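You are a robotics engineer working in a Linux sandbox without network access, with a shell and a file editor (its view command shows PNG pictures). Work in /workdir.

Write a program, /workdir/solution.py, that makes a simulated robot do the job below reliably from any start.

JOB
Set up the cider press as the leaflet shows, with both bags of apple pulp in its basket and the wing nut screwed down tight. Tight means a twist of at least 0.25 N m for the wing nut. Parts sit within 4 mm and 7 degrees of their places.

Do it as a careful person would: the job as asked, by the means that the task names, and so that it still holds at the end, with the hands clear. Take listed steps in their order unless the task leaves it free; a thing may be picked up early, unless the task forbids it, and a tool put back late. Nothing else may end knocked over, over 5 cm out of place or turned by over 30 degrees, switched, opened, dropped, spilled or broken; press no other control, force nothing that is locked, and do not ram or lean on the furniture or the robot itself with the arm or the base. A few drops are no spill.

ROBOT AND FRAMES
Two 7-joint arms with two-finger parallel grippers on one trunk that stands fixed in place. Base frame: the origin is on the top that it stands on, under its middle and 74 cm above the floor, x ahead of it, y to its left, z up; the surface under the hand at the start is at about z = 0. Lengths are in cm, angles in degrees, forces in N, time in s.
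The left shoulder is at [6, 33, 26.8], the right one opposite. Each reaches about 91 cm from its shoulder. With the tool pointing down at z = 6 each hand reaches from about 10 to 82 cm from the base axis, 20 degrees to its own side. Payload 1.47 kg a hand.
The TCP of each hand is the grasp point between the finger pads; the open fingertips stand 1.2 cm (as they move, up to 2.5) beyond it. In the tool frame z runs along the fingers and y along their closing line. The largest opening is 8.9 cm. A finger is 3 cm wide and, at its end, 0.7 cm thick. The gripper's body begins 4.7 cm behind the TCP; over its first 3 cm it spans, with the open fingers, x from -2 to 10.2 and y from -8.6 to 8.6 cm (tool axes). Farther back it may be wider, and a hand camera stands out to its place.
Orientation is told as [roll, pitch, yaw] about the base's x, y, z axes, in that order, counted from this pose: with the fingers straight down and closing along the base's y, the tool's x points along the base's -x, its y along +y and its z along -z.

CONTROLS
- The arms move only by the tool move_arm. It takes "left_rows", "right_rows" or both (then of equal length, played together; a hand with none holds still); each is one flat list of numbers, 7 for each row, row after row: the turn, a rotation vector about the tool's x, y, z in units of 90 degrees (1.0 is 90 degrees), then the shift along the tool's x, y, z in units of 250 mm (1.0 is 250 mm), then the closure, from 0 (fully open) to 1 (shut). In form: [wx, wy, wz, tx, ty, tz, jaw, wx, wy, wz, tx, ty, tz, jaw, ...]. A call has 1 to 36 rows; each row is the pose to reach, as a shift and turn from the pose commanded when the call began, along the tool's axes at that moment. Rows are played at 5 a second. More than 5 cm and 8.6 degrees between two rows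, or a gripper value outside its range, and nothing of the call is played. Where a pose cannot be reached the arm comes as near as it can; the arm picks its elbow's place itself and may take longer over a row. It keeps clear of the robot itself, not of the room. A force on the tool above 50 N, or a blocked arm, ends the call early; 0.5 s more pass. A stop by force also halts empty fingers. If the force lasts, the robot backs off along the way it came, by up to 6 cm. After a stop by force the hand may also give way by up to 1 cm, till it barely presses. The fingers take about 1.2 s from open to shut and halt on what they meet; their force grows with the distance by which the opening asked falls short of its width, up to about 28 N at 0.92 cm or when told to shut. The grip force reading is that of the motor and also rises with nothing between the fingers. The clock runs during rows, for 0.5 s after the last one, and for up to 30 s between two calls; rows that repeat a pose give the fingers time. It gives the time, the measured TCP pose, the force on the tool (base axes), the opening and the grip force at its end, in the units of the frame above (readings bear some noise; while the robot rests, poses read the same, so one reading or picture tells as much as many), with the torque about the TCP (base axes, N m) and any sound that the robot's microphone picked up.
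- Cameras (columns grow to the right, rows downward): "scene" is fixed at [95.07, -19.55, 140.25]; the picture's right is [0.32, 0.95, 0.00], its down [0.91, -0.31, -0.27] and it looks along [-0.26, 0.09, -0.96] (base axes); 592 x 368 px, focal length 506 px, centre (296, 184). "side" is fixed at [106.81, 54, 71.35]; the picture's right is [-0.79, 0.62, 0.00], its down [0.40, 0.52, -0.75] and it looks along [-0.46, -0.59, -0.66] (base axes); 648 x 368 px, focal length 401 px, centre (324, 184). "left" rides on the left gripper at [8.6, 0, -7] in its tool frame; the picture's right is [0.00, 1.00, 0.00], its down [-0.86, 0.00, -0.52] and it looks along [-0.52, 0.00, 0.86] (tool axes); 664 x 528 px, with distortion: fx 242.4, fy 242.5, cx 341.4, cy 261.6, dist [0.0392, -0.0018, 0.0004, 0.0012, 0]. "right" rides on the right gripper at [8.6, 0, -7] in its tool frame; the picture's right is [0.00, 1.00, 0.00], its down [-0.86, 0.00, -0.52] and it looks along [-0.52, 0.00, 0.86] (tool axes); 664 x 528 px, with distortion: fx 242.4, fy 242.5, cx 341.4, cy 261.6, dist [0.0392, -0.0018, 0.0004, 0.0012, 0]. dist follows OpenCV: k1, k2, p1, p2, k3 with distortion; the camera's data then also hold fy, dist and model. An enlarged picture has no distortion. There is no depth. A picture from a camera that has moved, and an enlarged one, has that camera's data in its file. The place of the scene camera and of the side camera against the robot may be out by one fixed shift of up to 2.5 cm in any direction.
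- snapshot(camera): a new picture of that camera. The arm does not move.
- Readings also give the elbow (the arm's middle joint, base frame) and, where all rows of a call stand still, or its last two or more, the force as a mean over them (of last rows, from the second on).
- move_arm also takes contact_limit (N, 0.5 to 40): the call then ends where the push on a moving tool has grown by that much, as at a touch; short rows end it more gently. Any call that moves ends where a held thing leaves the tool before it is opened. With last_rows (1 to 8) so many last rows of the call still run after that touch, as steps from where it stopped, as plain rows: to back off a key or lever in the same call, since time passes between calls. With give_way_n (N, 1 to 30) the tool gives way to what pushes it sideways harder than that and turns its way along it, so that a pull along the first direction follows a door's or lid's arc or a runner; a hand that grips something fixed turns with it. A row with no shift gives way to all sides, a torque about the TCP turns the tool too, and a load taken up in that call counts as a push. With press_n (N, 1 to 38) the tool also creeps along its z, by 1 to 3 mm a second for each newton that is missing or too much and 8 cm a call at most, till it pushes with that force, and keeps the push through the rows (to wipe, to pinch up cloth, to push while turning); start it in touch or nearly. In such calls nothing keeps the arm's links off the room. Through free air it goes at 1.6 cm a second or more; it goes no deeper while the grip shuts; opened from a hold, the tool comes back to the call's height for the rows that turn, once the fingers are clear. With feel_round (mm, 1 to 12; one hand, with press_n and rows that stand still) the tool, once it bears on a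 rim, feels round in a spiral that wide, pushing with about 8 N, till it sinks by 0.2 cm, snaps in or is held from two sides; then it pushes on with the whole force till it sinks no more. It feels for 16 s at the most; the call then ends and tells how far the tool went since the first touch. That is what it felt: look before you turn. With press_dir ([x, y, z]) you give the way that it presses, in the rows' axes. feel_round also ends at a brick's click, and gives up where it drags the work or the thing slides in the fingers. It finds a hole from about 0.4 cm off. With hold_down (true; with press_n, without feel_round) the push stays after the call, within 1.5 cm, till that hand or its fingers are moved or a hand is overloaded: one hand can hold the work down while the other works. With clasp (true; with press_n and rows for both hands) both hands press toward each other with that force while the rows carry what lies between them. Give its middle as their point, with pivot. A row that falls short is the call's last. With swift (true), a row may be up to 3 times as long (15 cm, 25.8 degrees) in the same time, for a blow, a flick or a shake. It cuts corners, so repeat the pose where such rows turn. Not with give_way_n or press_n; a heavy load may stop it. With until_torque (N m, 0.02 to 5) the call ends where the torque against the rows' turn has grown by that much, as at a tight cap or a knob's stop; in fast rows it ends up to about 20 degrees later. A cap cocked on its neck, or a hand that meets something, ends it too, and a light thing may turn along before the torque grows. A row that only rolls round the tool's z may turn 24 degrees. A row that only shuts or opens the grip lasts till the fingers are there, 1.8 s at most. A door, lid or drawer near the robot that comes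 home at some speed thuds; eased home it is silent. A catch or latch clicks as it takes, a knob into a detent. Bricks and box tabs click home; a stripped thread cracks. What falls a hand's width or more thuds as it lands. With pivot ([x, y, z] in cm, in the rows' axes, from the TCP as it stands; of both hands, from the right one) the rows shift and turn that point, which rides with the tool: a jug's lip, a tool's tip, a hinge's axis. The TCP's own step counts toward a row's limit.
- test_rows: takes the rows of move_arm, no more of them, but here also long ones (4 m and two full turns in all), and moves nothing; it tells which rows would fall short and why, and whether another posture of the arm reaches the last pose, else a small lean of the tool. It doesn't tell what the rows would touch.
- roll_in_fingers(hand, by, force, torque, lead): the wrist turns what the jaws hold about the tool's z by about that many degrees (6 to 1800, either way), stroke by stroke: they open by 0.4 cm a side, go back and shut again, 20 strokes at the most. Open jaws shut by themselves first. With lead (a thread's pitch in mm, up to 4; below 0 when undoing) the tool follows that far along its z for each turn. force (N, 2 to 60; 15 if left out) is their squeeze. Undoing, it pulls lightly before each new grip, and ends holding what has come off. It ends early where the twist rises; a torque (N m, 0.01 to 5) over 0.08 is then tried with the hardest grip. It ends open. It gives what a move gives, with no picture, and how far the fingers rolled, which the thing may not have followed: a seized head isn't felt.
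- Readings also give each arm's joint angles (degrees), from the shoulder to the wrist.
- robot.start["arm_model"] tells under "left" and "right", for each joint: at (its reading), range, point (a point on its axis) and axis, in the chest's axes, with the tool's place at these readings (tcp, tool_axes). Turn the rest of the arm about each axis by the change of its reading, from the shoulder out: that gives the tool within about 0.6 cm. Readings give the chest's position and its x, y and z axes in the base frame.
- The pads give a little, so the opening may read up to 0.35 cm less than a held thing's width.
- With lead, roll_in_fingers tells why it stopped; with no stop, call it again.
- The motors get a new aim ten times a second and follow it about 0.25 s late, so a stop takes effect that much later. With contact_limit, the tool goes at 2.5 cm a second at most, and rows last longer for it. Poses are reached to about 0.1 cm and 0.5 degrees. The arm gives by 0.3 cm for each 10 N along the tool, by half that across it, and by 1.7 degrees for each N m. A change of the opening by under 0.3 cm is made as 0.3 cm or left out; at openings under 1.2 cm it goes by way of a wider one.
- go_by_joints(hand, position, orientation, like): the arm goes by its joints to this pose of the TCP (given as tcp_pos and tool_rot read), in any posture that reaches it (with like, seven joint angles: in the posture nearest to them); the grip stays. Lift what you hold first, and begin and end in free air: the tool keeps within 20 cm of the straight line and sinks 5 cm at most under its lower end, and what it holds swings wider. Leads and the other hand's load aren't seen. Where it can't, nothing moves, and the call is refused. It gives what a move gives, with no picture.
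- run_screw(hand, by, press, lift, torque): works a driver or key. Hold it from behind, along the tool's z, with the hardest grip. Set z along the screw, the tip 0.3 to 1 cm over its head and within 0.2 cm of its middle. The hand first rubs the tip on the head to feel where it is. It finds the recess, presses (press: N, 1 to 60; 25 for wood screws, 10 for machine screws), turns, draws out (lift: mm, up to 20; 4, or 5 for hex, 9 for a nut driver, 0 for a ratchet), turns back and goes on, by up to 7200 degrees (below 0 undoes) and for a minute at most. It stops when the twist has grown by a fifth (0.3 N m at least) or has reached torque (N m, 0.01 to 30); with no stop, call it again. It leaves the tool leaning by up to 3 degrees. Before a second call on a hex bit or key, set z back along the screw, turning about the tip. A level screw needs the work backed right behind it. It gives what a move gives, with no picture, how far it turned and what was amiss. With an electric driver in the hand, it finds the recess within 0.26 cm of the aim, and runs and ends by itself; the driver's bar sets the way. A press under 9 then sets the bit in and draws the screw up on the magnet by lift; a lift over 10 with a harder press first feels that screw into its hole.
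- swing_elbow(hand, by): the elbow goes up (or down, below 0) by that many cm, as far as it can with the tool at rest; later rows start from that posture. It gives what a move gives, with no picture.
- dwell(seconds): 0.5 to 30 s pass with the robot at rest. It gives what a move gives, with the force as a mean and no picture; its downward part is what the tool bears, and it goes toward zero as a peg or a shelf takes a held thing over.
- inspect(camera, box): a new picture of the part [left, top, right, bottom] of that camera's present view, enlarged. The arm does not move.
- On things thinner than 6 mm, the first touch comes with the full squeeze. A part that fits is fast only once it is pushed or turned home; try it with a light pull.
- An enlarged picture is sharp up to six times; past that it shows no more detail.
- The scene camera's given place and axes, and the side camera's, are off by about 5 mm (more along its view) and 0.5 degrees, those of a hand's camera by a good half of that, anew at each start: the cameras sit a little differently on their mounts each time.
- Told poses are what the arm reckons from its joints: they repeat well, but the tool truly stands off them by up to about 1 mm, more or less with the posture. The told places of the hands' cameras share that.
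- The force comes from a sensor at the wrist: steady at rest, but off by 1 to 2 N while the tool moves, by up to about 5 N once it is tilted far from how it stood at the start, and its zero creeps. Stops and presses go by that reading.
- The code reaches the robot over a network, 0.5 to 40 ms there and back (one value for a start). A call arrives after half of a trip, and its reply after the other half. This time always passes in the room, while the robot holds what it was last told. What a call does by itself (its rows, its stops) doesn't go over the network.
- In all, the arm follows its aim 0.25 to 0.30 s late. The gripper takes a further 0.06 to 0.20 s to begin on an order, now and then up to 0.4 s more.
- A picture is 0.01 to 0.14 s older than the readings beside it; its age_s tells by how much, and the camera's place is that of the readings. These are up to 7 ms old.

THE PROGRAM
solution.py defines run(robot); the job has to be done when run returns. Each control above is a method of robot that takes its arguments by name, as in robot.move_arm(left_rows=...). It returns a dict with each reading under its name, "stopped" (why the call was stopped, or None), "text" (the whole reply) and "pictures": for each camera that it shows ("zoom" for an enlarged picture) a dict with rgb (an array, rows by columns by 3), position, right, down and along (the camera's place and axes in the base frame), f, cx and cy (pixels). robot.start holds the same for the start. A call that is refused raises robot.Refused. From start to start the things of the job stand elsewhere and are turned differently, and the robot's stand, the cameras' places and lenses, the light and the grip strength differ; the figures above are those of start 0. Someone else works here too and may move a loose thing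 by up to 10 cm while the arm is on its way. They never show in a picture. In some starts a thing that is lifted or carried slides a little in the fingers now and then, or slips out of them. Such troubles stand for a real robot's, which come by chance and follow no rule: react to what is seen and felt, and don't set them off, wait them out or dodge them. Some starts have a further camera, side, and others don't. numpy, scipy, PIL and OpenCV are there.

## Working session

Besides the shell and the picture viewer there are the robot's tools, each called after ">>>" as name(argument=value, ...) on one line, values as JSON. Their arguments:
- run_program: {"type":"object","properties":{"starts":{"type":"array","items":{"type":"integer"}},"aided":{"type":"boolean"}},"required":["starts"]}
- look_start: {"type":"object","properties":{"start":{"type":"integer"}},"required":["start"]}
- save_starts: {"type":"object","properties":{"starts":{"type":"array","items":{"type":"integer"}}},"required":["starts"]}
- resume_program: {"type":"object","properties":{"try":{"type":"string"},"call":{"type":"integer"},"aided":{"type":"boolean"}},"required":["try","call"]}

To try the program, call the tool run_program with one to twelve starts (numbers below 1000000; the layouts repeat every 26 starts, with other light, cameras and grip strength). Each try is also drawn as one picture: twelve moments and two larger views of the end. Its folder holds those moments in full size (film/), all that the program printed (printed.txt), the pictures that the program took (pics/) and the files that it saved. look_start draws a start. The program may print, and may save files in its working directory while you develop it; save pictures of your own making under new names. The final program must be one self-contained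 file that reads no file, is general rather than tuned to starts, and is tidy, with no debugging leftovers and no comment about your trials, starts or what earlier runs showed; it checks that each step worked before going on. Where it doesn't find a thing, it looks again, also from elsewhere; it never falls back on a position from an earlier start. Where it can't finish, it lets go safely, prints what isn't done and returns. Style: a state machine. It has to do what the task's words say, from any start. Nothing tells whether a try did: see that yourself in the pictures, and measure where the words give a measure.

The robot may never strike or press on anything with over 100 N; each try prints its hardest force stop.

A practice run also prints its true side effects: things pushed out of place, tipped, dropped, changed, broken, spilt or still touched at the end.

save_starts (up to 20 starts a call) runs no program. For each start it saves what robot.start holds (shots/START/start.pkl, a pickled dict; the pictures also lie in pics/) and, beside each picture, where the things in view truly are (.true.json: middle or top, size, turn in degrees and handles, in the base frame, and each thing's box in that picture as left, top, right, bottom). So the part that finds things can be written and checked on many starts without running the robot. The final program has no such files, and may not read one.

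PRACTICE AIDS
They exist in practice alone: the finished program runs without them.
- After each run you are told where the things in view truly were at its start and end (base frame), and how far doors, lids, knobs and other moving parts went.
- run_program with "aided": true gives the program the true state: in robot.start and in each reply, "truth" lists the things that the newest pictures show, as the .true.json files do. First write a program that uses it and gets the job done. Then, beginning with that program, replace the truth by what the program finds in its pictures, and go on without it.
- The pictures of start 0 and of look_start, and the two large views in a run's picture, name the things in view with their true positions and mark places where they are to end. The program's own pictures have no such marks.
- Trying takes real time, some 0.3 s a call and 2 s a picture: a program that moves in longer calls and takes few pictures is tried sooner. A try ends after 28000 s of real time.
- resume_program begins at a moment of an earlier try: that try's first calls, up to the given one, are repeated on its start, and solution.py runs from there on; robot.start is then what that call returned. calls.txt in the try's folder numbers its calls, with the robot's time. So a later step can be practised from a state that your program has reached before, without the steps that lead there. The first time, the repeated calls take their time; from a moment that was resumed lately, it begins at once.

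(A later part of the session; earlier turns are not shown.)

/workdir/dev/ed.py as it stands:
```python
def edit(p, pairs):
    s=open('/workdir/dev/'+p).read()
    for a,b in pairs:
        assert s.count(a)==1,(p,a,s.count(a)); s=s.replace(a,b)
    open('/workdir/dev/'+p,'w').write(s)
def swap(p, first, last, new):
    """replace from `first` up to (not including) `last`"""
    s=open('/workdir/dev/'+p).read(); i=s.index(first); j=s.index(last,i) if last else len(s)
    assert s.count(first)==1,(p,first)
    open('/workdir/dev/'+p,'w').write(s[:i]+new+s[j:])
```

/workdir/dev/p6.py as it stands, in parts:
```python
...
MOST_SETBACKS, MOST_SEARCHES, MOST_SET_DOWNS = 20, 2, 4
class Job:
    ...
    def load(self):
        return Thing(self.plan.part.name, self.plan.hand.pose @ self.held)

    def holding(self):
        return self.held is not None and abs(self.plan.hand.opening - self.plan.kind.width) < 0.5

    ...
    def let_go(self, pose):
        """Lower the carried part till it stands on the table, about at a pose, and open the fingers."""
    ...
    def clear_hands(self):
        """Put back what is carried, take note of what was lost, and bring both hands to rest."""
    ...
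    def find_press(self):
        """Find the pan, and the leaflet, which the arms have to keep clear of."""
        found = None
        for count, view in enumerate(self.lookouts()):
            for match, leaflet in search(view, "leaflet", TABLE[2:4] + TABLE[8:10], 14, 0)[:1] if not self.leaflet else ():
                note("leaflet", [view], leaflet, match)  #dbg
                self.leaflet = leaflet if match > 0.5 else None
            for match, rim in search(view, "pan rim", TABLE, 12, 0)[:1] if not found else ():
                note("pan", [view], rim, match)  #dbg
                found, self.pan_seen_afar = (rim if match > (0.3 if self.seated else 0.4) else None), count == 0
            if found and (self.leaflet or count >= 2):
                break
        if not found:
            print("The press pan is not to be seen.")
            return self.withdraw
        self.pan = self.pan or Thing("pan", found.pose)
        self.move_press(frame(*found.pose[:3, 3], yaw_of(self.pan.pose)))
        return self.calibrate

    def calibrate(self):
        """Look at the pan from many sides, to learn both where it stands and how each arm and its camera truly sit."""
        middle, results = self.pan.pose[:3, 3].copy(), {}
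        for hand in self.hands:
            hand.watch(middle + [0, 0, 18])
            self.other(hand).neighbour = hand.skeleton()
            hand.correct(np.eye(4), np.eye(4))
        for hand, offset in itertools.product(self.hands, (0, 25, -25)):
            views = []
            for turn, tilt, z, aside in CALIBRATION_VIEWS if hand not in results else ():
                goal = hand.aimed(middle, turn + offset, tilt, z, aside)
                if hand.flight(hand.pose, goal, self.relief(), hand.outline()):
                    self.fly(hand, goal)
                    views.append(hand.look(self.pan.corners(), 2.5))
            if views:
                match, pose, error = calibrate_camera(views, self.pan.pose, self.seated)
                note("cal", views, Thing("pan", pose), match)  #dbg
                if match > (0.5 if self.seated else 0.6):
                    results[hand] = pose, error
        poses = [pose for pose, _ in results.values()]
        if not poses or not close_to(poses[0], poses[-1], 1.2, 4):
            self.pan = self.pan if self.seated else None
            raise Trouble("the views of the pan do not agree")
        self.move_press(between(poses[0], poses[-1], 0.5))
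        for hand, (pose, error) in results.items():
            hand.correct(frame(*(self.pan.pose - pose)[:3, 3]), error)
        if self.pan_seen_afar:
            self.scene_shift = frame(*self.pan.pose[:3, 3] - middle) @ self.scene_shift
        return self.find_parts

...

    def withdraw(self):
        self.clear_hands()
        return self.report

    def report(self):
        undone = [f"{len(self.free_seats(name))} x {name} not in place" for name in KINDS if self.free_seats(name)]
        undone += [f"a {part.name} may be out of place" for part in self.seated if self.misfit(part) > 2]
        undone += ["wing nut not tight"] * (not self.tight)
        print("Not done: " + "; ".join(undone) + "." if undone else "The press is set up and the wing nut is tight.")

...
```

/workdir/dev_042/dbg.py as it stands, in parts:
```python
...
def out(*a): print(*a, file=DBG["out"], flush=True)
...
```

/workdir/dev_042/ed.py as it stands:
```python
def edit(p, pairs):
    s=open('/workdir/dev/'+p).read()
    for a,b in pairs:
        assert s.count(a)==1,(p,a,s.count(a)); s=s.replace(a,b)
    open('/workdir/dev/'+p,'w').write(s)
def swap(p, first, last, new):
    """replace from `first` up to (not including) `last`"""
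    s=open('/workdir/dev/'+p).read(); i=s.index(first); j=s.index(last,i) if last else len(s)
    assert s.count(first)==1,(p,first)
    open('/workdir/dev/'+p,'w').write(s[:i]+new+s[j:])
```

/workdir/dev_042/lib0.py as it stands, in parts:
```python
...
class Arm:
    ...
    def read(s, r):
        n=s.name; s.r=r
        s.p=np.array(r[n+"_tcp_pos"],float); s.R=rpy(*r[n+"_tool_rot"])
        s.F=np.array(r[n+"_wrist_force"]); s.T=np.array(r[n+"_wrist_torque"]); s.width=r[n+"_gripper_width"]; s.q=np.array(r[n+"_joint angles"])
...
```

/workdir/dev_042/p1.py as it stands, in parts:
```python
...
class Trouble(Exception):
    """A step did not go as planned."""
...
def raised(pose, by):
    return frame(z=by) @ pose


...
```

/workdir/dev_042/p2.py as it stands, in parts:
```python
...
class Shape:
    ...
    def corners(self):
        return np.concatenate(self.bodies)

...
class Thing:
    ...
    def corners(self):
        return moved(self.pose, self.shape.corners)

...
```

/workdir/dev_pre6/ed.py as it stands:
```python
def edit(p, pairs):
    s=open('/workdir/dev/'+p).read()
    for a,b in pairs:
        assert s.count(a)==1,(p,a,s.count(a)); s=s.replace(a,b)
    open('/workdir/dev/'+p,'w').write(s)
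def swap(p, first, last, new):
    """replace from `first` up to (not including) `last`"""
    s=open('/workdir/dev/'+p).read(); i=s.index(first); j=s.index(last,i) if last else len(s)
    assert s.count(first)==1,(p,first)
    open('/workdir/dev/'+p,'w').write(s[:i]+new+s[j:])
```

```bash
cd /workdir && cat dev/p3.py
```

```text
# ---------------------------------------------------------------- the gripper and the room around it

def finger_reach(opening):
    """How far the fingertips stand beyond the TCP."""
    return math.sqrt(5.5 ** 2 - (opening / 2 - 0.89) ** 2) - 3.0


def gripper_bodies(opening):
    tip, half = finger_reach(opening), opening / 2
    knuckle = 5.3 + 0.39 * opening
    finger = [slab((-1.5, 1.5, half, half + 0.7, tip), (-1.5, 1.5, half, half + 0.7, tip - 4)),
              slab((-0.8, 0.8, half, half + 1.45, tip - 1), (-0.8, 0.8, half, half + 1.45, tip - 4)),
              slab((-1.45, 1.45, half + 0.2, half + 1.6, tip - 4), (-1.45, 1.45, half, half + 3.2, tip - 6.2)),
              slab((-0.7, 0.7, half + 1, half + 3, tip - 5.7), (-0.7, 0.7, half + 1, knuckle, tip - 6.8)),
              slab((-0.7, 0.7, 4, knuckle, tip - 6.8), (-0.7, 0.7, 4, knuckle, tip - 9))]
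    return finger + [body * [1, -1, 1] for body in finger] + [
        slab((-2, 2.8, -5.2, 5.2, -4.7), (-3.7, 3.8, -5.2, 5.2, -15)),
        slab((-3.8, 3.8, -5.5, 5.5, -15), (-4.5, 4.5, -5.5, 5.5, -24)),
        slab((-5.6, -3.2, -1.5, 1.5, -8.3), (-5.6, -3.2, -1.5, 1.5, -12)),
        slab((9.2, 9.9, -1.5, 1.5, -6.6), (7.4, 11.2, -1.5, 1.5, -8.2)),
        slab((7.5, 11.1, -1.5, 1.5, -8.2), (3.5, 5.5, -0.6, 0.6, -12.5))]


@lru_cache(maxsize=None)
def gripper_skin(opening):
    """Points all over the outside of the gripper, in the tool frame."""
    skin = []
    for corners in gripper_bodies(opening):
        shares = [np.linspace(0, 1, 2 + int(np.linalg.norm(np.diff(corners, axis=k), axis=3).max() / 1.1)) for k in range(3)]
        grid = np.stack(np.meshgrid(*shares), -1).reshape(-1, 3)
        grid = grid[((grid == 0) | (grid == 1)).any(1)]
        weights = np.stack([1 - grid, grid], 2)
        skin.append(np.einsum("na,nb,nc,abcd->nd", weights[:, 0], weights[:, 1], weights[:, 2], corners))
    return np.concatenate(skin)


class Relief:
    """Height map of what stands on the table. The hand comes and goes vertically, so this tells what it meets."""
    CELL = 0.2
    CORNER = np.array([-25.0, -100.0])

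    def __init__(self, bodies):
        self.heights = np.zeros((700, 1000), np.float32)
        self.grown = {}
        for body in sorted(bodies, key=lambda body: body[:, 2].max()):
            cells = np.round((body[:, :2] - self.CORNER) / self.CELL * 16).astype(np.int32)[:, ::-1]
            cv2.fillConvexPoly(self.heights, cv2.convexHull(cells.copy()), float(body[:, 2].max()), shift=4)

    def headroom(self, points, margin):
        """Least height of each set of points over anything within `margin` of them."""
        if margin not in self.grown:
            size = 2 * round(margin / self.CELL) + 1
            self.grown[margin] = cv2.dilate(self.heights, cv2.getStructuringElement(cv2.MORPH_ELLIPSE, (size, size)))
        cells = np.round((points[..., :2] - self.CORNER) / self.CELL).astype(int)
        cells = np.clip(cells, 0, np.array(self.heights.shape) - 1)
        return (points[..., 2] - self.grown[margin][cells[..., 0], cells[..., 1]]).min(-1)

    def crowding(self, poses, opening):
        """A cost for each tool pose that grows as things come near the gripper; infinite where they touch."""
        skin = gripper_skin(round(opening, 1))
        fingers, rest = moved(poses, skin[skin[:, 2] > -1.6]), moved(poses, skin[skin[:, 2] <= -1.6])
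        cost = np.zeros(len(poses))
        for margin, price in ((0.0, np.inf), (0.2, 6), (0.4, 3), (0.8, 1.5), (1.4, 0.7), (2.2, 0.3)):
            tight = (self.headroom(fingers, margin) < 0.05) | (self.headroom(rest, margin) < 0.2 + 0.6 * margin)
            cost[tight] += price
        return cost


# ---------------------------------------------------------------- the arms

def spin(axis, angle):
    """Rotation matrices about one unit axis, for an array of angles in radians."""
    k = np.array([[0, -axis[2], axis[1]], [axis[2], 0, -axis[0]], [-axis[1], axis[0], 0]])
    return np.eye(3) + np.sin(angle)[:, None, None] * k + (1 - np.cos(angle))[:, None, None] * (k @ k)


class Chain:
    """Kinematics of one arm, for many postures at once."""

    def __init__(self, start, side):
        model, chest = start["arm_model"][side], np.array(start["chest axes"], float)
        self.at = np.array(model["at"], float)
        self.range = np.array(model["range"], float)
        self.points = np.array(model["point"]) @ chest + start["chest position"]
        self.axes = np.array(model["axis"]) @ chest
        self.axes /= np.linalg.norm(self.axes, axis=1, keepdims=True)
        self.tcp = np.array(model["tcp"]) @ chest + start["chest position"]
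        self.tool = (np.array(model["tool_axes"]) @ chest).T
        self.shoulder = self.points[0]
        self.sense = np.sign(self.axes[0, 2])

    def forward(self, q):
        turn, shift = np.tile(np.eye(3), (len(q), 1, 1)), np.zeros((len(q), 3))
        points, axes = [], []
        for j in range(7):
            points.append(turn @ self.points[j] + shift)
            axes.append(turn @ self.axes[j])
            turn = turn @ spin(self.axes[j], np.radians(q[:, j] - self.at[j]))
            shift = points[-1] - turn @ self.points[j]
        return turn @ self.tcp + shift, turn @ self.tool, np.stack(points, 1), np.stack(axes, 1)

    def solve(self, poses):
        """Elbow-up joint angles for tool poses, with each one's remaining error in cm."""
        pos, rot = poses[:, :3, 3], poses[:, :3, :3]
        out = pos - 24 * rot[:, :, 2] - self.shoulder
        bearing = np.degrees(np.arctan2(out[:, 1], out[:, 0]))
        facing = np.degrees(np.arctan2(rot[:, 1, 0], rot[:, 0, 0]))
        q = np.tile([0.0, 10, 0, 110, 0, 70, 0], (len(pos), 1))
        q[:, 0], q[:, 6] = self.sense * bearing, -self.sense * wrap(facing - bearing)
        free = [0, 1, 3, 4, 5, 6]
        for _ in range(18):
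            p, r, points, axes = self.forward(q)
            error = np.c_[pos - p, 10 * np.cross(r, rot, axis=1).sum(2)]
            jac = np.concatenate([np.cross(axes, p[:, None] - points), 20 * axes], 2)[:, free]
            step = np.linalg.solve(jac @ jac.transpose(0, 2, 1) + 2 * np.eye(6), jac @ error[..., None])[..., 0]
            q[:, free] += np.degrees(step * np.minimum(1, 0.5 / (np.abs(step).max(1, keepdims=True) + 1e-9)))
            q[:, 3] = np.maximum(q[:, 3], 22)
        q[:, 6] = wrap(q[:, 6])
        return q, np.linalg.norm(error, axis=1)


class Hand:
    """One arm: its latest readings, its moves and its camera."""

    def __init__(self, robot, side):
        self.robot, self.side = robot, side
        self.chain = Chain(robot.start, side)
        self.shift = self.mount_error = np.eye(4)     # corrections to the told places of the arm and of its camera
        self.read(robot.start)
        self.closure = 1 - min(1.0, self.opening / FULL_OPENING)
        self.lens = robot.start["pictures"][side]
        self.mount = inverse(self.pose) @ camera_pose(self.lens)
        self.outward = 1 if side == "left" else -1
        self.rest = self.polar(34, 8, 50)
        self.neighbour = None                         # points along the other arm when that is at rest

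    def polar(self, radius, bearing, z, tilt=0.0):
        """A tool pose about the shoulder, with the camera facing away; `bearing` counts toward the arm's own side."""
        bearing *= self.outward
        return tool_frame([*self.chain.shoulder[:2] + arc(radius, bearing, bearing)[0], z], bearing, tilt)

    def watch(self, point):
        """Rest from now on with the camera turned toward the point."""
        x, y, z = self.rest[:3, 3] - point
        self.rest = tool_frame(self.rest[:3, 3], math.degrees(math.atan2(y, x)), math.degrees(math.atan2(math.hypot(x, y) + 10, z + 3)) - 33)

    def bearing(self, point):
        out = point - self.chain.shoulder
        return math.degrees(math.atan2(out[1], out[0]))

    def read(self, reply):
        self.pose = self.shift @ frame(*reply[self.side + "_tcp_pos"])
        self.pose[:3, :3] = Rotation.from_euler("xyz", reply[self.side + "_tool_rot"], degrees=True).as_matrix() @ TOOL_AT_REST
        self.force = np.array(reply[self.side + "_wrist_force"], float)
        self.opening = reply[self.side + "_gripper_width"]
        self.joints = np.array(reply[self.side + "_joint angles"], float)
        return reply

    def correct(self, shift, mount_error):
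        self.pose = shift @ inverse(self.shift) @ self.pose
        self.shift, self.mount_error = shift, mount_error

    def play(self, poses, **guards):
        """Go through the poses in one call; tells why it was stopped, or None."""
        rows = []
        for step in inverse(self.pose) @ np.array(poses):
            rows += [*Rotation.from_matrix(step[:3, :3]).as_rotvec() / (math.pi / 2), *step[:3, 3] / 25, self.closure]
        return self.read(self.robot.move_arm(**{self.side + "_rows": [float(v) for v in rows]}, **guards))["stopped"]

    def set_opening(self, opening, rows=2):
        self.closure = 1 - opening / FULL_OPENING
        self.play([self.pose] * rows)

    def follow(self, waypoints, pace=4.0):
        """Travel along the waypoints, gathering speed and losing it gently; `pace` is in cm a row."""
        for _ in range(6):
            route = [self.pose] + list(waypoints)
            marks = np.cumsum([0] + [max(gap / pace, turn / 7.5, 1e-6) for gap, turn in map(apart, route, route[1:])])
            count = math.ceil(marks[-1]) + (2 if marks[-1] > 0.5 else 0)
            speeds = np.minimum(1, np.minimum(np.arange(1, count + 1), np.arange(count, 0, -1)) / 3)
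            shares = np.interp(np.cumsum(speeds)[:36] / speeds.sum() * marks[-1], marks, np.arange(len(route)))
            legs = np.minimum(shares.astype(int), len(route) - 2)
            poses = [between(route[k], route[k + 1], share - k) for k, share in zip(legs, shares)]
            stopped = self.play(poses)
            if stopped:
                raise Trouble(f"the {self.side} arm was stopped: {stopped}")
            gap, turn = apart(self.pose, poses[-1])
            if gap > 1.0 or turn > 4:
                raise Trouble(f"the {self.side} arm fell short by {gap:.1f} cm and {turn:.0f} degrees")
            if count <= 36:
                return
            waypoints = route[legs[-1] + 1:]

    def settle(self, goal):
        """Go to a nearby pose and trim what is left of the way, unless something is touched."""
        for _ in range(3):
            if close_to(self.pose, goal, 0.07, 0.5) or self.feel(goal, 4.0):
                break

    def feel(self, goal, limit=5.0, pace=0.5):
        """Go straight to a pose slowly; True if something was touched on the way."""
        start = self.pose
        legs = math.ceil(apart(start, goal)[0] / 7 + 1e-6)
        for leg in range(1, legs + 1):
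            end = between(start, goal, leg / legs)
            gap, turn = apart(self.pose, end)
            count = min(36, math.ceil(max(gap / pace, turn / 3) + 1e-6))
            if self.play([between(self.pose, end, k / count) for k in range(1, count + 1)], contact_limit=limit):
                return True
        if apart(self.pose, goal)[0] > 0.6:
            raise Trouble(f"the {self.side} arm fell short")
        return False

    def drag(self, motion, force):
        """Press down on what the fingertips touch, and move them sideways till they are felt to have made the motion."""
        press = {"press_n": force, "press_dir": (-self.pose[2, :3]).tolist()}
        self.play([self.pose] * 4, **press)
        goal = motion @ self.pose
        for _ in range(7):
            goal[2, 3] = self.pose[2, 3]
            gap, turn = apart(self.pose, goal)
            if gap < 0.07 and turn < 0.8:
                break
            self.play([between(self.pose, goal, min(1, 0.35 / gap) * share) for share in (0.5, 1)], **press)

    def roll(self, by, lead, torque):
        """Turn a nut between the fingers; True if the twist rose to the torque."""
        reply = self.read(self.robot.roll_in_fingers(hand=self.side, by=by, force=15, torque=torque, lead=lead))
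        say(reply["stopped"], reply["fingers rolled"])  #dbg
        return "rose to the torque" in (reply["stopped"] or "")

    def back_off(self, goal):
        """Draw back to a pose from something that the fingers may still touch."""
        for _ in range(3):
            if not self.play([between(self.pose, goal, share) for share in (0.1, 0.25, 0.5, 0.8, 1)]):
                return
        raise Trouble(f"the {self.side} hand does not come free")

    def posture(self, pose):
        """Joint angles with the elbow above the arm, and the shoulder not turned outward, where its housing sweeps the middle."""
        joints = self.chain.solve(pose[None])[0][0]
        return joints + max(0.0, -joints[0]) * np.array([1, 0, -1, 0, 0, 0, 0])

    def unfold(self, goal):
        """Go to a pose by the joints, which also tidies the arm's posture."""
        orientation = Rotation.from_matrix(goal[:3, :3] @ TOOL_AT_REST).as_euler("xyz", degrees=True)
        self.read(self.robot.go_by_joints(hand=self.side, position=goal[:3, 3].tolist(), orientation=orientation.tolist(),
                                          like=self.posture(goal).tolist()))

    def tidy(self, leeway):
        """Go back to that posture if the shoulder has strayed from it by more degrees than `leeway`, and there is room."""
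        if abs(self.joints[0] - self.posture(self.pose)[0]) > leeway:
            with suppress(self.robot.Refused):
                self.unfold(self.pose)

    def skeleton(self):
        """Points along the resting arm, from its foot to its fingers."""
        corners = [self.chain.shoulder * [1, 1, 0], *self.chain.forward(self.posture(self.rest)[None])[2][0, [1, 3, 4, 6]], self.rest[:3, 3]]
        return np.concatenate([np.linspace(a, b, 7) for a, b in zip(corners, corners[1:])])

    def strain(self, poses, relief, in_a_row=False):
        """A cost for each tool pose that grows toward the arm's limits; infinite beyond them or where a link meets something."""
        joints, error = self.chain.solve(poses)
        room = np.minimum(joints - self.chain.range[:, 0], self.chain.range[:, 1] - joints).min(1)
        if in_a_row:
            room[1:] *= np.abs(np.diff(joints, axis=0)).max(1) < 40
        points = self.chain.forward(joints)[2]
        links = np.concatenate([points[:, [a]] + np.linspace(first, 1, 12)[:, None] * (points[:, [b]] - points[:, [a]])
                                for a, b, first in ((1, 3, 0.45), (3, 4, 0), (4, 6, 0))], 1)
        headroom = relief.headroom(links, 4.0)
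        links = np.concatenate([links[:, 1::2], moved(poses, np.array([[0, 0, -16], [0, 0, -8], [0, 0, 0]]))], 1)
        gap = np.linalg.norm(links[:, :, None] - self.neighbour, axis=3).min((1, 2))
        cost = sum(np.clip(wanted - given, 0, None) * price
                   for wanted, given, price in ((22, room, 1 / 8), (60, joints[:, 3], 1 / 12), (8, headroom, 2), (21, gap, 1)))
        return np.where((error > 0.1) | (room < 4) | (headroom < 4.5) | (gap < 16.5) | (poses[:, 2, 2] > -0.35), np.inf, cost)

    def flight(self, start, goal, relief, outline):
        """Poses that rise from `start`, swing about the shoulder over everything, and end above `goal`.

        `outline` holds the points of the gripper and its load. Gives None where the arm cannot follow.
        """
        shoulder = self.chain.shoulder
        ends = []
        for pose in (start, goal):
            out, bearing = pose[:3, 3] - shoulder, self.bearing(pose[:3, 3])
            roll = -self.chain.sense * self.chain.solve(pose[None])[0][0, 6]
            heading, tilt, bank = tool_angles(pose)
            ends.append([math.hypot(*out[:2]), bearing, roll + wrap(heading - bearing - roll), tilt, bank, pose[2, 3]])
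        a, b = np.array(ends)
        span = np.linalg.norm(goal[:2, 3] - start[:2, 3])
        ways = []
        for floor, tuck in itertools.product((TALLEST_PART * (span > 3), 0), (0, 10, 20)):
            count = 2 + int(max((span + 2 * tuck) / 1.5, np.abs(b - a)[2:5].max() / 7))
            steps = np.linspace(a, b, count)
            steps[:, 0] -= np.clip(steps[:, 0] - 34, 0, tuck) * np.sin(np.linspace(0, math.pi, count))
            poses = np.array([tool_frame([*shoulder[:2] + arc(radius, bearing, bearing, 1)[0], z], bearing + roll, tilt, bank)
                              for radius, bearing, roll, tilt, bank, z in steps])
            points = moved(poses, outline)
            headroom = np.minimum(relief.headroom(points, 3.0), points[..., 2].min(1) - floor)
            least = poses[:, 2, 3] + np.maximum(0, 2.0 - headroom)
            poses[:, 2, 3] = np.minimum(np.maximum.accumulate(least), np.maximum.accumulate(least[::-1])[::-1])
            poses[:, 2, 3] = [max(z - 1.2 * abs(k - n) for n, z in enumerate(poses[:, 2, 3])) for k in range(count)]
            strain = self.strain(poses, relief, in_a_row=True)
            ways.append((strain.max() + tuck / 20 - floor / 5, list(poses)))
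            if strain.max() < strain[[0, -1]].max() + 1 < np.inf:
                break
        strain, way = min(ways, key=lambda way: way[0])
        return way if np.isfinite(strain) else None

    def outline(self):
        return gripper_skin(round(max(self.opening, (1 - self.closure) * FULL_OPENING), 1))

    def fly(self, goal, relief, load=None):
        """Go over everything to a pose; `load` holds the points of what is carried, in the tool frame."""
        way = self.flight(self.pose, goal, relief, self.outline() if load is None else np.r_[self.outline(), load])
        if way is None:
            raise OutOfReach(f"the {self.side} arm finds no way")
        if load is None and abs(self.joints[0] - self.posture(self.pose)[0]) > 14:
            self.follow(way[:1])
            self.tidy(0)
        self.follow(way + [goal], 4.5 if load is None else 3.0)

    def park(self, relief):
        if apart(self.pose, self.rest)[0] < 1:
            return
        if self.flight(self.pose, self.rest, relief, self.outline()):
            self.fly(self.rest, relief)
        else:
            self.play([raised(self.pose, by) for by in np.arange(0, max(1, 38 - self.pose[2, 3]), 2)])
            self.unfold(self.rest)

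    def aimed(self, point, turn, tilt, z, aside=0.0):
        """A tool pose at height z whose camera looks down on the point; `turn` counts from the arm's own direction.

        At PLUMB_TILT the camera stands straight above the point.
        """
        heading = self.bearing(point) + turn
        pose = tool_frame([0, 0, z], heading, tilt)
        pose[:2, 3] = (frame(*point, heading) @ frame(0.35 * (tilt - PLUMB_TILT), aside) - pose @ self.mount)[:2, 3]
        return pose

    def easiest(self, poses, costs, relief):
        """The cheapest of the poses that the arm can get to."""
        costs = costs + self.strain(poses, relief)
        for k in np.argsort(costs)[:12]:
            if np.isfinite(costs[k]) and self.flight(self.pose, poses[k], relief, self.outline()):
                return poses[k]
        raise OutOfReach(f"the {self.side} arm cannot get over the place")

    def viewpoint(self, point, relief, tilt=0, z=30):
        """An easy tool pose from which the camera looks down on the point, if possible with that tilt and height."""
        poses = np.array([self.aimed(point, turn, lean, height) for turn in range(-120, 121, 30)
                          for lean in (0, PLUMB_TILT, -30) for height in (z, z - 6)])
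        costs = [apart(pose, self.pose)[1] / 180 + abs(tool_angles(pose)[1] - tilt) / 10 + (z - pose[2, 3]) / 8 for pose in poses]
        return self.easiest(poses, np.where(relief.headroom(moved(poses, self.outline()), 2.0) > 3, costs, np.inf), relief)

    def slopes(self, points):
        local = moved(inverse(self.pose @ self.mount), points)
        return local[:, :2] / np.maximum(local[:, 2:], 1.0)

    def overlooks(self, points):
        """Whether the camera sees the points from well above, and not behind the fingers."""
        across, down = self.slopes(points).T
        steep = unit(points - (self.pose @ self.mount)[:3, 3])[:, 2] < -0.8
        return bool(np.all(steep & (np.abs(across) < 0.9) & (down > -0.9) & (down < 0.15)))

    def screen(self):
        return self.pose, planes_of(gripper_bodies(self.opening)[:-2])

    def view(self, picture):
        return View(picture, self.shift, self.mount_error, [self.screen()])

    def look(self, points, margin):
        """An enlarged view of the points, with a margin in cm around them."""
        slopes = self.slopes(np.concatenate([points + margin * step for step in np.r_[np.eye(3), -np.eye(3)]]))
        pixels = slopes * (1 + self.lens["dist"][0] * (slopes ** 2).sum(1, keepdims=True)) * self.lens["f"]
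        size = np.array(self.lens["rgb"].shape[1::-1])
        pixels = np.clip(pixels + [self.lens["cx"], self.lens["cy"]], 0, size)
        half = max(1 / 5, *np.ptp(pixels, axis=0) / size) * size / 2
        middle = np.clip((pixels.min(0) + pixels.max(0)) / 2, half, size - half)
        box = np.r_[middle - half, middle + half].round().astype(int).tolist()
        return self.view(self.robot.inspect(camera=self.side, box=box)["pictures"]["zoom"])
```

```bash
cd /workdir && ls -l --time-style=full-iso runs/043_start*/calls.txt runs/043_start*/solution.py runs/042_start1[34]/calls.txt runs/042_start1[34]/solution.py; python dev/score.py 043; nproc; free -g; df -h /workdir | tail -1; grep -n "cal " runs/043_start{39,43,12}/dbg.txt
```

```text
-rw-r--r-- 1 agent agent  23562 1970-01-01 00:00:00.000000000 +0000 runs/042_start13/calls.txt
-rw-r--r-- 1 agent agent 107690 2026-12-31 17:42:26.206386766 +0000 runs/042_start13/solution.py
-rw-r--r-- 1 agent agent  11007 1970-01-01 00:00:00.000000000 +0000 runs/042_start14/calls.txt
-rw-r--r-- 1 agent agent 107690 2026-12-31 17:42:49.309558328 +0000 runs/042_start14/solution.py
-rw-r--r-- 1 agent agent  10819 1970-01-01 00:00:00.000000000 +0000 runs/043_start12/calls.txt
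-rw-r--r-- 1 agent agent 107966 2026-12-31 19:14:05.359038640 +0000 runs/043_start12/solution.py
-rw-r--r-- 1 agent agent  50134 1970-01-01 00:00:00.000000000 +0000 runs/043_start31/calls.txt
-rw-r--r-- 1 agent agent 107966 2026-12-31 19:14:04.434060776 +0000 runs/043_start31/solution.py
-rw-r--r-- 1 agent agent  11624 1970-01-01 00:00:00.000000000 +0000 runs/043_start39/calls.txt
-rw-r--r-- 1 agent agent 107966 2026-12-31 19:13:58.513336669 +0000 runs/043_start39/solution.py
-rw-r--r-- 1 agent agent  11490 1970-01-01 00:00:00.000000000 +0000 runs/043_start43/calls.txt
-rw-r--r-- 1 agent agent 107966 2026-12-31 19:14:04.364160570 +0000 runs/043_start43/solution.py
_start12 14 dra 0.13/0 bas 0.06/0 bas 0.08/0 sta 0.14/0 sta 0.15/0 bag 0.23/2 bag 0.08/1 hal 0.10/1 hal 0.10/1 blo 0.11/1 blo 0.15/1 thr 0.17/0 was 0.17/0 win 0.03/0
_start31 unfinished
_start39 14 dra 0.09/0 bas 0.22/1 bas 0.17/0 sta 0.12/0 sta 0.20/-1 bag 0.15/-2 bag 0.07/0 hal 0.17/1 hal 0.17/1 blo 0.08/0 blo 0.17/0 thr 0.01/0 was 0.11/0 win 0.01/0
_start43 14 dra 0.08/0 bas 0.28/0 bas 0.14/0 sta 0.20/-2 sta 0.21/-2 bag 0.18/2 bag 0.09/0 hal 0.14/0 hal 0.12/1 blo 0.07/0 blo 0.17/0 thr 0.02/0 was 0.09/0 win 0.02/0
2
               total        used        free      shared  buff/cache   available
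Mem:               3           0           3           0           0           3
Swap:              0           0           0
/dev/vda        252G  8.8G   73G  11% /
runs/043_start39/dbg.txt:6:    cal     pan             m 0.85 | err -0.06  0.11  0.00 y  0.3 tilt 0/0
runs/043_start39/dbg.txt:7:    cal     pan             m 0.84 | err  0.07  0.04  0.00 y  0.4 tilt 0/0
runs/043_start43/dbg.txt:6:    cal     pan             m 0.83 | err -0.14 -0.06  0.00 y  0.4 tilt 0/0
runs/043_start43/dbg.txt:7:    cal     pan             m 0.84 | err -0.09  0.03  0.00 y  0.2 tilt 0/0
runs/043_start12/dbg.txt:6:    cal     pan             m 0.82 | err  0.07 -0.18  0.00 y  0.3 tilt 0/0
runs/043_start12/dbg.txt:7:    cal     pan             m 0.84 | err  0.08 -0.09  0.00 y  0.3 tilt 0/0
```

```bash
cd /workdir && cat dev/p4.py
```

```text
# ---------------------------------------------------------------- seeing

TONE_AXES = np.array([[0.33, 1.0, -0.4], [0.34, -1.0, -0.4], [0.33, 0.0, 0.8]], np.float32)
TONE_SPREAD = np.array([0.42, 0.11, 0.13])
COLOURS = {"black": (4.05, 0.0, 0.0), "grey": (5.15, 0.02, -0.02), "paper": (5.3, 0.03, -0.08), "brass": (4.8, 0.23, -0.63),
           "burlap": (4.84, 0.16, -0.29), "beech": (4.85, 0.18, -0.31), "oak": (4.86, 0.27, -0.33), "walnut": (4.66, 0.26, -0.23),
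           "crimson": (4.52, 0.5, -0.23), "red": (4.68, 0.53, -0.25)}
EDGE_CONTRAST = 0.07


def camera_pose(picture):
    pose = np.eye(4)
    pose[:3] = np.c_[picture["right"], picture["down"], picture["along"], picture["position"]]
    return pose


def sample(image, pixels):
    """The image's values at pixel places, in an array of any shape."""
    places = pixels.astype(np.float32).reshape(len(pixels), -1, 2)
    return cv2.remap(image, places, None, cv2.INTER_LINEAR, borderMode=cv2.BORDER_REPLICATE).reshape(*pixels.shape[:-1], -1)


def blocked(planes, points, eye, shrink):
    """Which of the lines from the points to the eye pass through one of the convex bodies."""
    normals, offsets = planes[..., :3].reshape(-1, 3), planes[..., 3].ravel() + shrink
    here = (points.astype(np.float32) @ normals.T + offsets).reshape(len(points), *planes.shape[:2])
    there = (eye.astype(np.float32) @ normals.T + offsets).reshape(planes.shape[:2])
    crossing = here / (here - there + 1e-9)
    enter, leave = np.where(here > 0, crossing, 0).max(2), np.where(there > 0, crossing, 1).min(2)
    return ((enter < leave) & ~((here > 0) & (there > 0)).any(2)).any(1)


class View:
    """An undistorted picture and the place of its camera; `screens` are the poses and planes of things in the way."""

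    def __init__(self, picture, shift=np.eye(4), mount_error=np.eye(4), screens=()):
        self.told = camera_pose(picture)
        self.pose = shift @ self.told @ mount_error
        self.f, self.centre = picture["f"], np.array([picture["cx"], picture["cy"]]) - 0.5
        self.rgb = cv2.GaussianBlur(picture["rgb"].astype(np.float32), (0, 0), 0.8)
        self.tones = np.log(self.rgb + 25) @ TONE_AXES
        self.size = np.array(self.rgb.shape[1::-1])
        self.screens = list(screens)
        self.maps = {}

    def pixels(self, local):
        """Where points that are given in the camera's frame lie in the picture."""
        return self.f * local[..., :2] / np.maximum(local[..., 2:], 0.5) + self.centre

    def project(self, points):
        return self.pixels(moved(inverse(self.pose), points))

    def scale(self, point):
        """Pixels to the cm at a point."""
        return self.f / max(3.0, (point - self.pose[:3, 3]) @ self.pose[:3, 2])

    def holds(self, pixels, border=4):
        return ((pixels > border) & (pixels < self.size - 1 - border)).all(-1)

    def shows(self, points, things):
        """Which points lie in the picture with none of the things in front of them."""
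        shown = self.holds(self.project(points))
        screens = [(thing.pose, thing.shape.planes, 0.07) for thing in things] + [(*screen, -0.15) for screen in self.screens]
        for pose, planes, shrink in screens:
            if shown.any():
                back = inverse(pose)
                shown[shown] = ~blocked(planes, moved(back, points[shown]), moved(back, self.pose[None, :3, 3])[0], shrink)
        return shown

    def edges(self, thing, others=()):
        """The edges of a thing that show: points and directions in its own frame, and weights."""
        point, direction, one, other, size = thing.shape.edges.transpose(1, 0, 2)
        sight = unit(moved(inverse(thing.pose), self.pose[None, :3, 3]) - point)
        a, b = (one * sight).sum(1), (other * sight).sum(1)
        outline = (a > 0) != (b > 0)
        crease = (np.minimum(a, b) > 0.05) & ((one * other).sum(1) < 0.7)
        weight = np.where(outline, 1.0, 0.5 * crease) * size[:, 0] * np.linalg.norm(np.cross(direction, sight), axis=1)
        keep = np.flatnonzero(weight > 0.01)
        keep = keep[self.shows(moved(thing.pose, point[keep]), [thing, *others])]
        return point[keep], direction[keep], weight[keep]

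    def across(self, pose, points, directions):
        """Pixels of edge points, and the unit vectors along and across the edge there."""
        pixels = self.project(moved(pose, points))
        along = unit(self.project(moved(pose, points + 0.05 * directions)) - pixels)
        return pixels, along, along[..., ::-1] * [1, -1]

    def nearest_edges(self, pixels, along, across, blur):
        """How far across the picture's own edge lies from each of the pixels, and how sure that is, from 0 to 1."""
        step = max(1.0, blur / 3)
        offsets = np.arange(-math.ceil(2.5 * blur / step) - 2, math.ceil(2.5 * blur / step) + 3) * step
        places = pixels[:, None, None] + offsets[:, None, None] * across[:, None, None] + np.arange(-1, 2)[:, None] * 1.5 * step * along[:, None, None]
        tones = sample(self.tones, places)
        rise = np.linalg.norm((tones[:, 2:] - tones[:, :-2]).mean(2), axis=2)
        drift = np.linalg.norm((tones[:, 2:-2, 2] - tones[:, 2:-2, 0]), axis=2) / 1.5
        before, here, after = rise[:, :-2], rise[:, 1:-1], rise[:, 2:]
        peak = (here >= before) & (here > after) & (drift < 0.6 * here)
        where = offsets[2:-2] + step * 0.5 * (before - after) / np.minimum(before - 2 * here + after, -1e-6)
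        where = np.where(peak, where, 0)
        pull = peak * here ** 2 / (here ** 2 + EDGE_CONTRAST ** 2) * np.exp(-0.5 * (where / blur) ** 2)
        best = np.argmax(pull * np.sqrt(here), axis=1)[:, None]
        return np.take_along_axis(where, best, 1)[:, 0], np.take_along_axis(pull, best, 1)[:, 0]

    def edge_maps(self, shrink):
        """For each of eight directions, how clearly an edge runs that way near each pixel of the shrunk picture."""
        if shrink not in self.maps:
            tones = cv2.resize(self.tones, None, fx=1 / shrink, fy=1 / shrink, interpolation=cv2.INTER_AREA)
            slope = (cv2.Sobel(tones, -1, 1, 0) + 1j * cv2.Sobel(tones, -1, 0, 1)) / 4
            doubled = (slope ** 2).sum(2)
            strength, angle = np.abs(doubled) / (np.abs(doubled) + 2 * EDGE_CONTRAST ** 2), np.angle(doubled)
            maps = [(strength * np.maximum(0, np.cos(angle - k * math.pi / 4)) ** 2).astype(np.float32) for k in range(8)]
            maps = np.array([cv2.GaussianBlur(0.5 * (each + cv2.dilate(each, np.ones((3, 3)))), (0, 0), 0.8) for each in maps])
            self.maps[shrink] = maps - 0.5 * np.roll(maps, 4, axis=0)
        return self.maps[shrink]

    def colour_match(self, thing, shifts=np.zeros((1, 3)), others=()):
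        """How well the picture has the thing's colours when the thing is moved by each of the shifts, from 0 to 1."""
        points = moved(thing.pose, np.array([point for _, point in thing.shape.patches]))
        colours = np.array([COLOURS[colour] for colour, _ in thing.shape.patches])
        shown = self.shows(points + [0, 0, 0.1], others) if len(shifts) == 1 else np.ones(len(points), bool)
        if not shown.any():
            return np.full(len(shifts), 0.5)
        pixels = self.project(points[shown] + shifts[:, None])
        spread = TONE_SPREAD + np.abs(colours[shown]) * [0, 0.12, 0.12]
        match = np.exp(-0.5 * (((sample(self.tones, pixels) - colours[shown]) / spread) ** 2).sum(2))
        return (match * self.holds(pixels)).mean(1)

    def edge_match(self, thing, shifts, step, others=()):
        """How well the picture has the thing's edges when the thing is moved by each of the shifts, which lie `step` apart."""
        points, directions, weights = self.edges(thing, others)
        if len(points) < 5:
            return np.zeros(len(shifts))
        picks = np.searchsorted(np.cumsum(weights), (np.arange(90) + 0.5) / 90 * weights.sum())
        across = self.across(thing.pose, points[picks], directions[picks])[2]
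        bins = np.round(np.arctan2(across[:, 1], across[:, 0]) / (math.pi / 8)).astype(int) % 8
        shrink = 1.5 ** max(0, round(math.log(step * self.scale(thing.pose[:3, 3]) / 3, 1.5)))
        maps = self.edge_maps(shrink)
        local = moved(inverse(self.pose) @ thing.pose, points[picks]) + (shifts @ self.pose[:3, :3])[:, None]
        cells = np.clip((self.pixels(local) + 0.5) / shrink, 0, np.array(maps.shape[:0:-1]) - 1).astype(int)
        return maps[bins, cells[..., 1], cells[..., 0]].mean(1)


def fit(arrange, leeway, blurs, others=()):
    """Least squares fit of model edges to picture edges.

    `arrange(values)` sets the poses of things and views from the values and gives the (view, thing) pairs to compare.
    `leeway` is how far each value is expected to stray from zero, `blurs` how far in cm an edge is sought, step by step.
    Gives the values and the share of the edges that was found.
    """
    leeway = np.array(leeway, float)
    values, free = np.zeros(len(leeway)), np.flatnonzero(leeway)
    for count, blur in enumerate(blurs):
        pairs = arrange(values)
        if count % 3 == 0:
            edges = [view.edges(thing, [t for t in {*others, *(t for v, t in pairs if v is view)} if t is not thing]) for view, thing in pairs]
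        rows = []
        for (view, thing), (points, directions, weights) in zip(pairs, edges):
            if len(points):
                scale = view.scale(moved(thing.pose, points).mean(0))
                pixels, along, across = view.across(thing.pose, points, directions)
                offset, sure = view.nearest_edges(pixels, along, across, max(1.0, blur * scale))
                rows.append((view, thing, points, pixels, across / scale, offset / scale, weights * sure, weights))
        if not rows:
            return values, 0.0
        slopes = []
        for k in free:
            arrange(values + 0.01 * np.eye(len(values))[k])
            slopes.append(np.concatenate([((view.project(moved(thing.pose, points)) - pixels) * across).sum(1) / 0.01
                                          for view, thing, points, pixels, across, *_ in rows]))
        offset, trust, weights = (np.concatenate([row[k] for row in rows]) for k in (5, 6, 7))
        slopes, prior = np.array(slopes), max(blur, 0.12) ** 2 / leeway[free] ** 2
        values[free] += np.linalg.solve((slopes * trust) @ slopes.T + np.diag(prior), (slopes * trust) @ offset - prior * values[free])
    arrange(values)
    return values, trust.sum() / weights.sum()


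BLURS = (0.5, 0.4, 0.3, 0.2, 0.15, 0.1, 0.08, 0.08, 0.08)


def fit_thing(views, thing, leeway, others=(), blurs=BLURS):
    """Moves a thing to where the views show it; tells how well it matches."""
    start = thing.pose

    def arrange(values):
        thing.pose = start @ nudge(values)
        return [(view, thing) for view in views]

    return fit(arrange, leeway, blurs, others)[1]


def stitch(pictures, whole, zoom):
    """One picture, `zoom` times the size of `whole`, from enlarged pictures of its parts."""
    joined = {**whole, **{key: whole[key] * zoom for key in ("f", "cx", "cy")}}
    joined["rgb"] = cv2.resize(whole["rgb"], None, fx=zoom, fy=zoom, interpolation=cv2.INTER_CUBIC)
    size = joined["rgb"].shape[1::-1]
    for picture in pictures:
        k = joined["f"] / picture["f"]
        warp = np.array([[k, 0, joined["cx"] - 0.5 - k * (picture["cx"] - 0.5)], [0, k, joined["cy"] - 0.5 - k * (picture["cy"] - 0.5)]])
        inside = cv2.warpAffine(np.ones(picture["rgb"].shape[:2], np.float32), warp, size) > 0.999
        patch = cv2.warpAffine(picture["rgb"], warp, size)[inside]
        exposure = np.median((joined["rgb"][inside] + 1.0) / (patch + 1.0), axis=0)
        joined["rgb"][inside] = np.minimum(patch * exposure, 255)
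    return joined


def mosaic(robot, camera):
    """A sharp picture of all that a camera sees."""
    height, width = robot.start["pictures"][camera]["rgb"].shape[:2]
    boxes = [[0, 0, width, height]] + [[max(0, width * i // 3 - 2), max(0, height * j // 3 - 2), min(width, width * (i + 1) // 3 + 2),
                                        min(height, height * (j + 1) // 3 + 2)] for i in range(3) for j in range(3)]
    whole, *pictures = (robot.inspect(camera=camera, box=box)["pictures"]["zoom"] for box in boxes)
    return stitch(pictures, whole, 3)


def grid(reach, step, axes=((1, 0, 0), (0, 1, 0))):
    """Shifts up to `reach` either way along two axes."""
    steps = np.arange(-round(reach / step), round(reach / step) + 1) * step
    return np.stack(np.meshgrid(steps, steps), -1).reshape(-1, 2) @ np.array(axes, float)


def likely_poses(views, name, poses, shifts, step, others=(), count=1):
    """The best of all the poses, each tried at every shift; no two of them are nearly the same."""
    rated = []
    for pose in poses:
        trial = Thing(name, pose)
        colour = views[0].colour_match(trial, shifts)
        worth = np.flatnonzero(colour > (0.2 if len(shifts) > 1000 else -1))
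        if len(worth):
            scores = sum(view.edge_match(trial, shifts[worth], step, others) for view in views) * (0.5 + colour[worth])
            rated += [(scores[k], frame(*shifts[worth[k]]) @ pose) for k in np.argsort(-scores)[:6 * count - 5]]
    best = []
    for _, pose in sorted(rated, key=lambda entry: -entry[0]):
        if all(np.linalg.norm((pose - other)[:3, 3]) > 3 * step or pose[:3, 0] @ other[:3, 0] < 0.9 for other in best):
            best.append(pose)
            if len(best) == count:
                break
    return best


def close_in(view, thing, step, others=()):
    """Moves a standing thing to where the view shows it, from within about `step`; tells how well it matches."""
    yaws = np.array([0, -1, 1, -2, 2]) * 5 * step if thing.shape.symmetry < ANY_TURN else [0]
    for pose in likely_poses([view], thing.name, [thing.pose @ frame(yaw=yaw) for yaw in yaws], grid(step, step / 3), step / 3, others):
        thing.pose = pose
    edges = fit_thing([view], thing, (1, 1, 0, 0, 0, 5 * (len(yaws) > 1)), others, step * np.array([0.5, 0.4, 0.3, 0.25, 0.2, 0.2]))
    return edges * (0.6 + 0.4 * min(1.0, view.colour_match(thing, others=others)[0] / 0.6))


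def search(view, name, centres, reach, z, others=(), count=8):
    """Every place within `reach` of the centres where a standing thing may be, as (match, thing), the best first."""
    step = SHAPES[name].search_step
    poses = [frame(x, y, z, yaw) for x, y in centres if view.holds(view.project(np.array([[x, y, z]])), -150).all()
             for yaw in SHAPES[name].yaws]
    things = [Thing(name, pose) for pose in likely_poses([view], name, poses, grid(reach, step), step, others, count)]
    return sorted(((close_in(view, thing, step, others), thing) for thing in things), key=lambda entry: -entry[0])


def locate(views, thing, reach, others, leeway, turn=10):
    """Moves a thing to where close views show it, from within `reach` and `turn`; tells how well it matches."""
    yaws = range(-turn, turn + 1, 5) if thing.shape.symmetry < ANY_TURN else [0]
    trials = [Thing(thing.name, pose) for yaw in yaws
              for pose in likely_poses(views, thing.name, [thing.pose @ frame(yaw=yaw)], grid(reach, 0.25), 0.25, others)]
    edges, thing.pose = max(((fit_thing(views, trial, leeway, others, BLURS[2:]), trial.pose) for trial in trials),
                            key=lambda result: result[0], default=(0.0, thing.pose))
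    return edges * (0.6 + 0.4 * min(1.0, views[0].colour_match(thing, others=others)[0] / 0.5))


def locate_fallen(views, thing, attitudes, reach, others):
    """Moves a thing to where two close views show it, lying or leaning near one of the attitudes; tells how well it matches."""
    spot, step = frame(*thing.middle()[:2], TRAY_FLOOR), thing.shape.search_step
    results = []
    for attitude in attitudes:
        for leans, sides in (((0,), 1), ((18, 36), 8)):
            poses = [spot @ frame(yaw=yaw) @ thing.shape.resting(lean @ attitude)
                     for lean in leanings(leans, sides) for yaw in range(0, 360, 15 + 5 * (sides > 1))]
            for pose in likely_poses(views, thing.name, poses, grid(reach, step), step, others, 6):
                trial = Thing(thing.name, pose)
                fit_thing(views, trial, (0.7, 0.7, 0.7, 10, 10, 10), others, BLURS[:6])
                edges = fit_thing(views, trial, (0.4, 0.4, 0.4, 5, 5, 5), others, BLURS[3:])
                colour = max(view.colour_match(trial, others=others)[0] for view in views)
                shown = np.mean([view.shows(trial.corners(), others) for view in views])
                results.append((edges * (0.6 + 0.4 * min(1.0, colour / 0.4)) * min(1.0, shown / 0.8), trial.pose))
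    match, thing.pose = max(results, key=lambda result: result[0], default=(0.0, thing.pose))
    return match


def locate_in_jaws(views, thing, tool, others):
    """Moves a held thing to where the views show it. It may have slid and turned between the pads, but less is likelier."""
    expected, pads = thing.pose, tool @ frame(z=1.5)
    turned = [pads @ nudge([0, 0, 0, 0, turn, 0]) @ inverse(pads) @ expected for turn in np.arange(-10, 11, 2)]
    shifts = grid(2.0, 0.2, pads[:3, [0, 2]].T)
    shifts = shifts[(shifts[:, 2] < 0.7) & (np.hypot(*shifts[:, :2].T) < 1.5)]
    results = []
    for slid, start in enumerate([expected, expected] + likely_poses(views, thing.name, turned, shifts, 0.12, others, 3)):
        def arrange(values):
            thing.pose = pads @ nudge(values) @ inverse(pads) @ start
            return [(view, thing) for view in views]

        match = fit(arrange, (0.3, 0.1, 0.3, 0.5, 2.5, 1.5) if slid else (0.15, 0.1, 0.08, 0.3, 0.8, 1), BLURS[3:], others)[1]
        gap, turn = apart(thing.pose @ inverse(expected) @ pads, pads)
        results.append((match - 0.02 * (slid > 0) - 0.02 * gap - 0.005 * turn, match, thing.pose))
    _, match, thing.pose = max(results, key=lambda result: result[0])
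    return match


def line_up(view, thing, others):
    """Shifts the camera of a view so that it shows a thing where that is known to be."""
    start = view.pose

    def arrange(values):
        view.pose = frame(*values) @ start
        return [(view, thing)]

    fit(arrange, (0.15, 0.15, 0.15), BLURS[2:], others)


def overlap(thing, others):
    """Whether a thing would stand where one of the others does."""
    points = moved(thing.pose, np.array([point for _, point in thing.shape.patches])) * [1, 1, 0]
    heights = Relief([body for other in others for body in other.bodies()]).headroom(points[:, None], 0.2)
    return (heights < 0).mean() > 0.3


def spout_turn(views, pose):
    """By how much the pan's pose has to be turned for the spout to lie where the views show it."""
    def match(yaw):
        spout, rim = Thing("pan spout", pose @ frame(yaw=yaw)), [Thing("pan rim", pose)]
        return sum(view.edge_match(spout, np.zeros((1, 3)), 0.25, rim)[0] + 0.3 * view.colour_match(spout, others=rim)[0] for view in views)

    return max(np.arange(-180, 180, 2.5), key=match)


def calibrate_camera(views, pan, others):
    """From one hand's views of the pan: the match, the pan's pose and the error in the told place of that hand's camera."""
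    rows, places = [np.eye(5)[2:] * 0.2], [np.zeros(3)]
    for view in views:
        rims = [Thing("pan rim", raised(pan, z)) for z in (0, -0.6, 0.6, -1.2, 1.2)]
        match, rim = max(((locate([view], rim, 3.5, others, (0.3, 0.3, 0.3, 0, 0, 0)), rim) for rim in rims), key=lambda found: found[0])
        if match > 0.4:
            rows.append(np.c_[np.eye(3, 2), -view.pose[:3, :3]])
            places.append(rim.pose[:3, 3])
    solution = np.linalg.lstsq(np.concatenate(rows), np.concatenate(places), rcond=None)[0]
    thing, start, error = Thing("pan", pan), frame(*solution[:2]), frame(*solution[2:])

    def arrange(values):
        thing.pose = start @ frame(*values[:2], 0, values[2])
        for view in views:
            view.pose = view.told @ error @ nudge(values[3:])
        return [(view, thing) for view in views]

    arrange(np.zeros(9))
    start = start @ frame(yaw=spout_turn(views, start))
    values, match = fit(arrange, [0.3, 0.3, 3] + [0.3] * 6, (0.2, 0.15, 0.15, 0.12, 0.1, 0.1, 0.08, 0.08, 0.08), others)
    return match, thing.pose, error @ nudge(values[3:])
```

```bash
cd /workdir && python - <<'E'
exec(open('dev/ed.py').read())
edit('p6.py',[
('''        if not found:
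            print("The press pan is not to be seen.")
            return self.withdraw
''','''        if not found or self.searches["pan"] > MOST_SEARCHES:
            print("The press pan cannot be made out.")
            return self.withdraw
'''),
('''            self.pan = self.pan if self.seated else None
            raise Trouble("the views of the pan do not agree")
''','''            self.pan = self.pan if self.seated else None
            self.searches["pan"] += 1
            raise Trouble("the close views do not show the whole pan in one place")
'''),
('''    def withdraw(self):
        self.clear_hands()
        return self.report
''','''    def withdraw(self):
        """Put back what is carried, or failing that set it down right where it is, and bring the hands to rest."""
        with suppress(Trouble):
            self.clear_hands()
        if self.holding():
            self.let_go(raised(self.load().pose, -self.load().corners()[:, 2].min()))
        self.clear_hands()
        return self.report
'''),
])
E
./build.sh dev
```

```text
2055 ../solution.py
```

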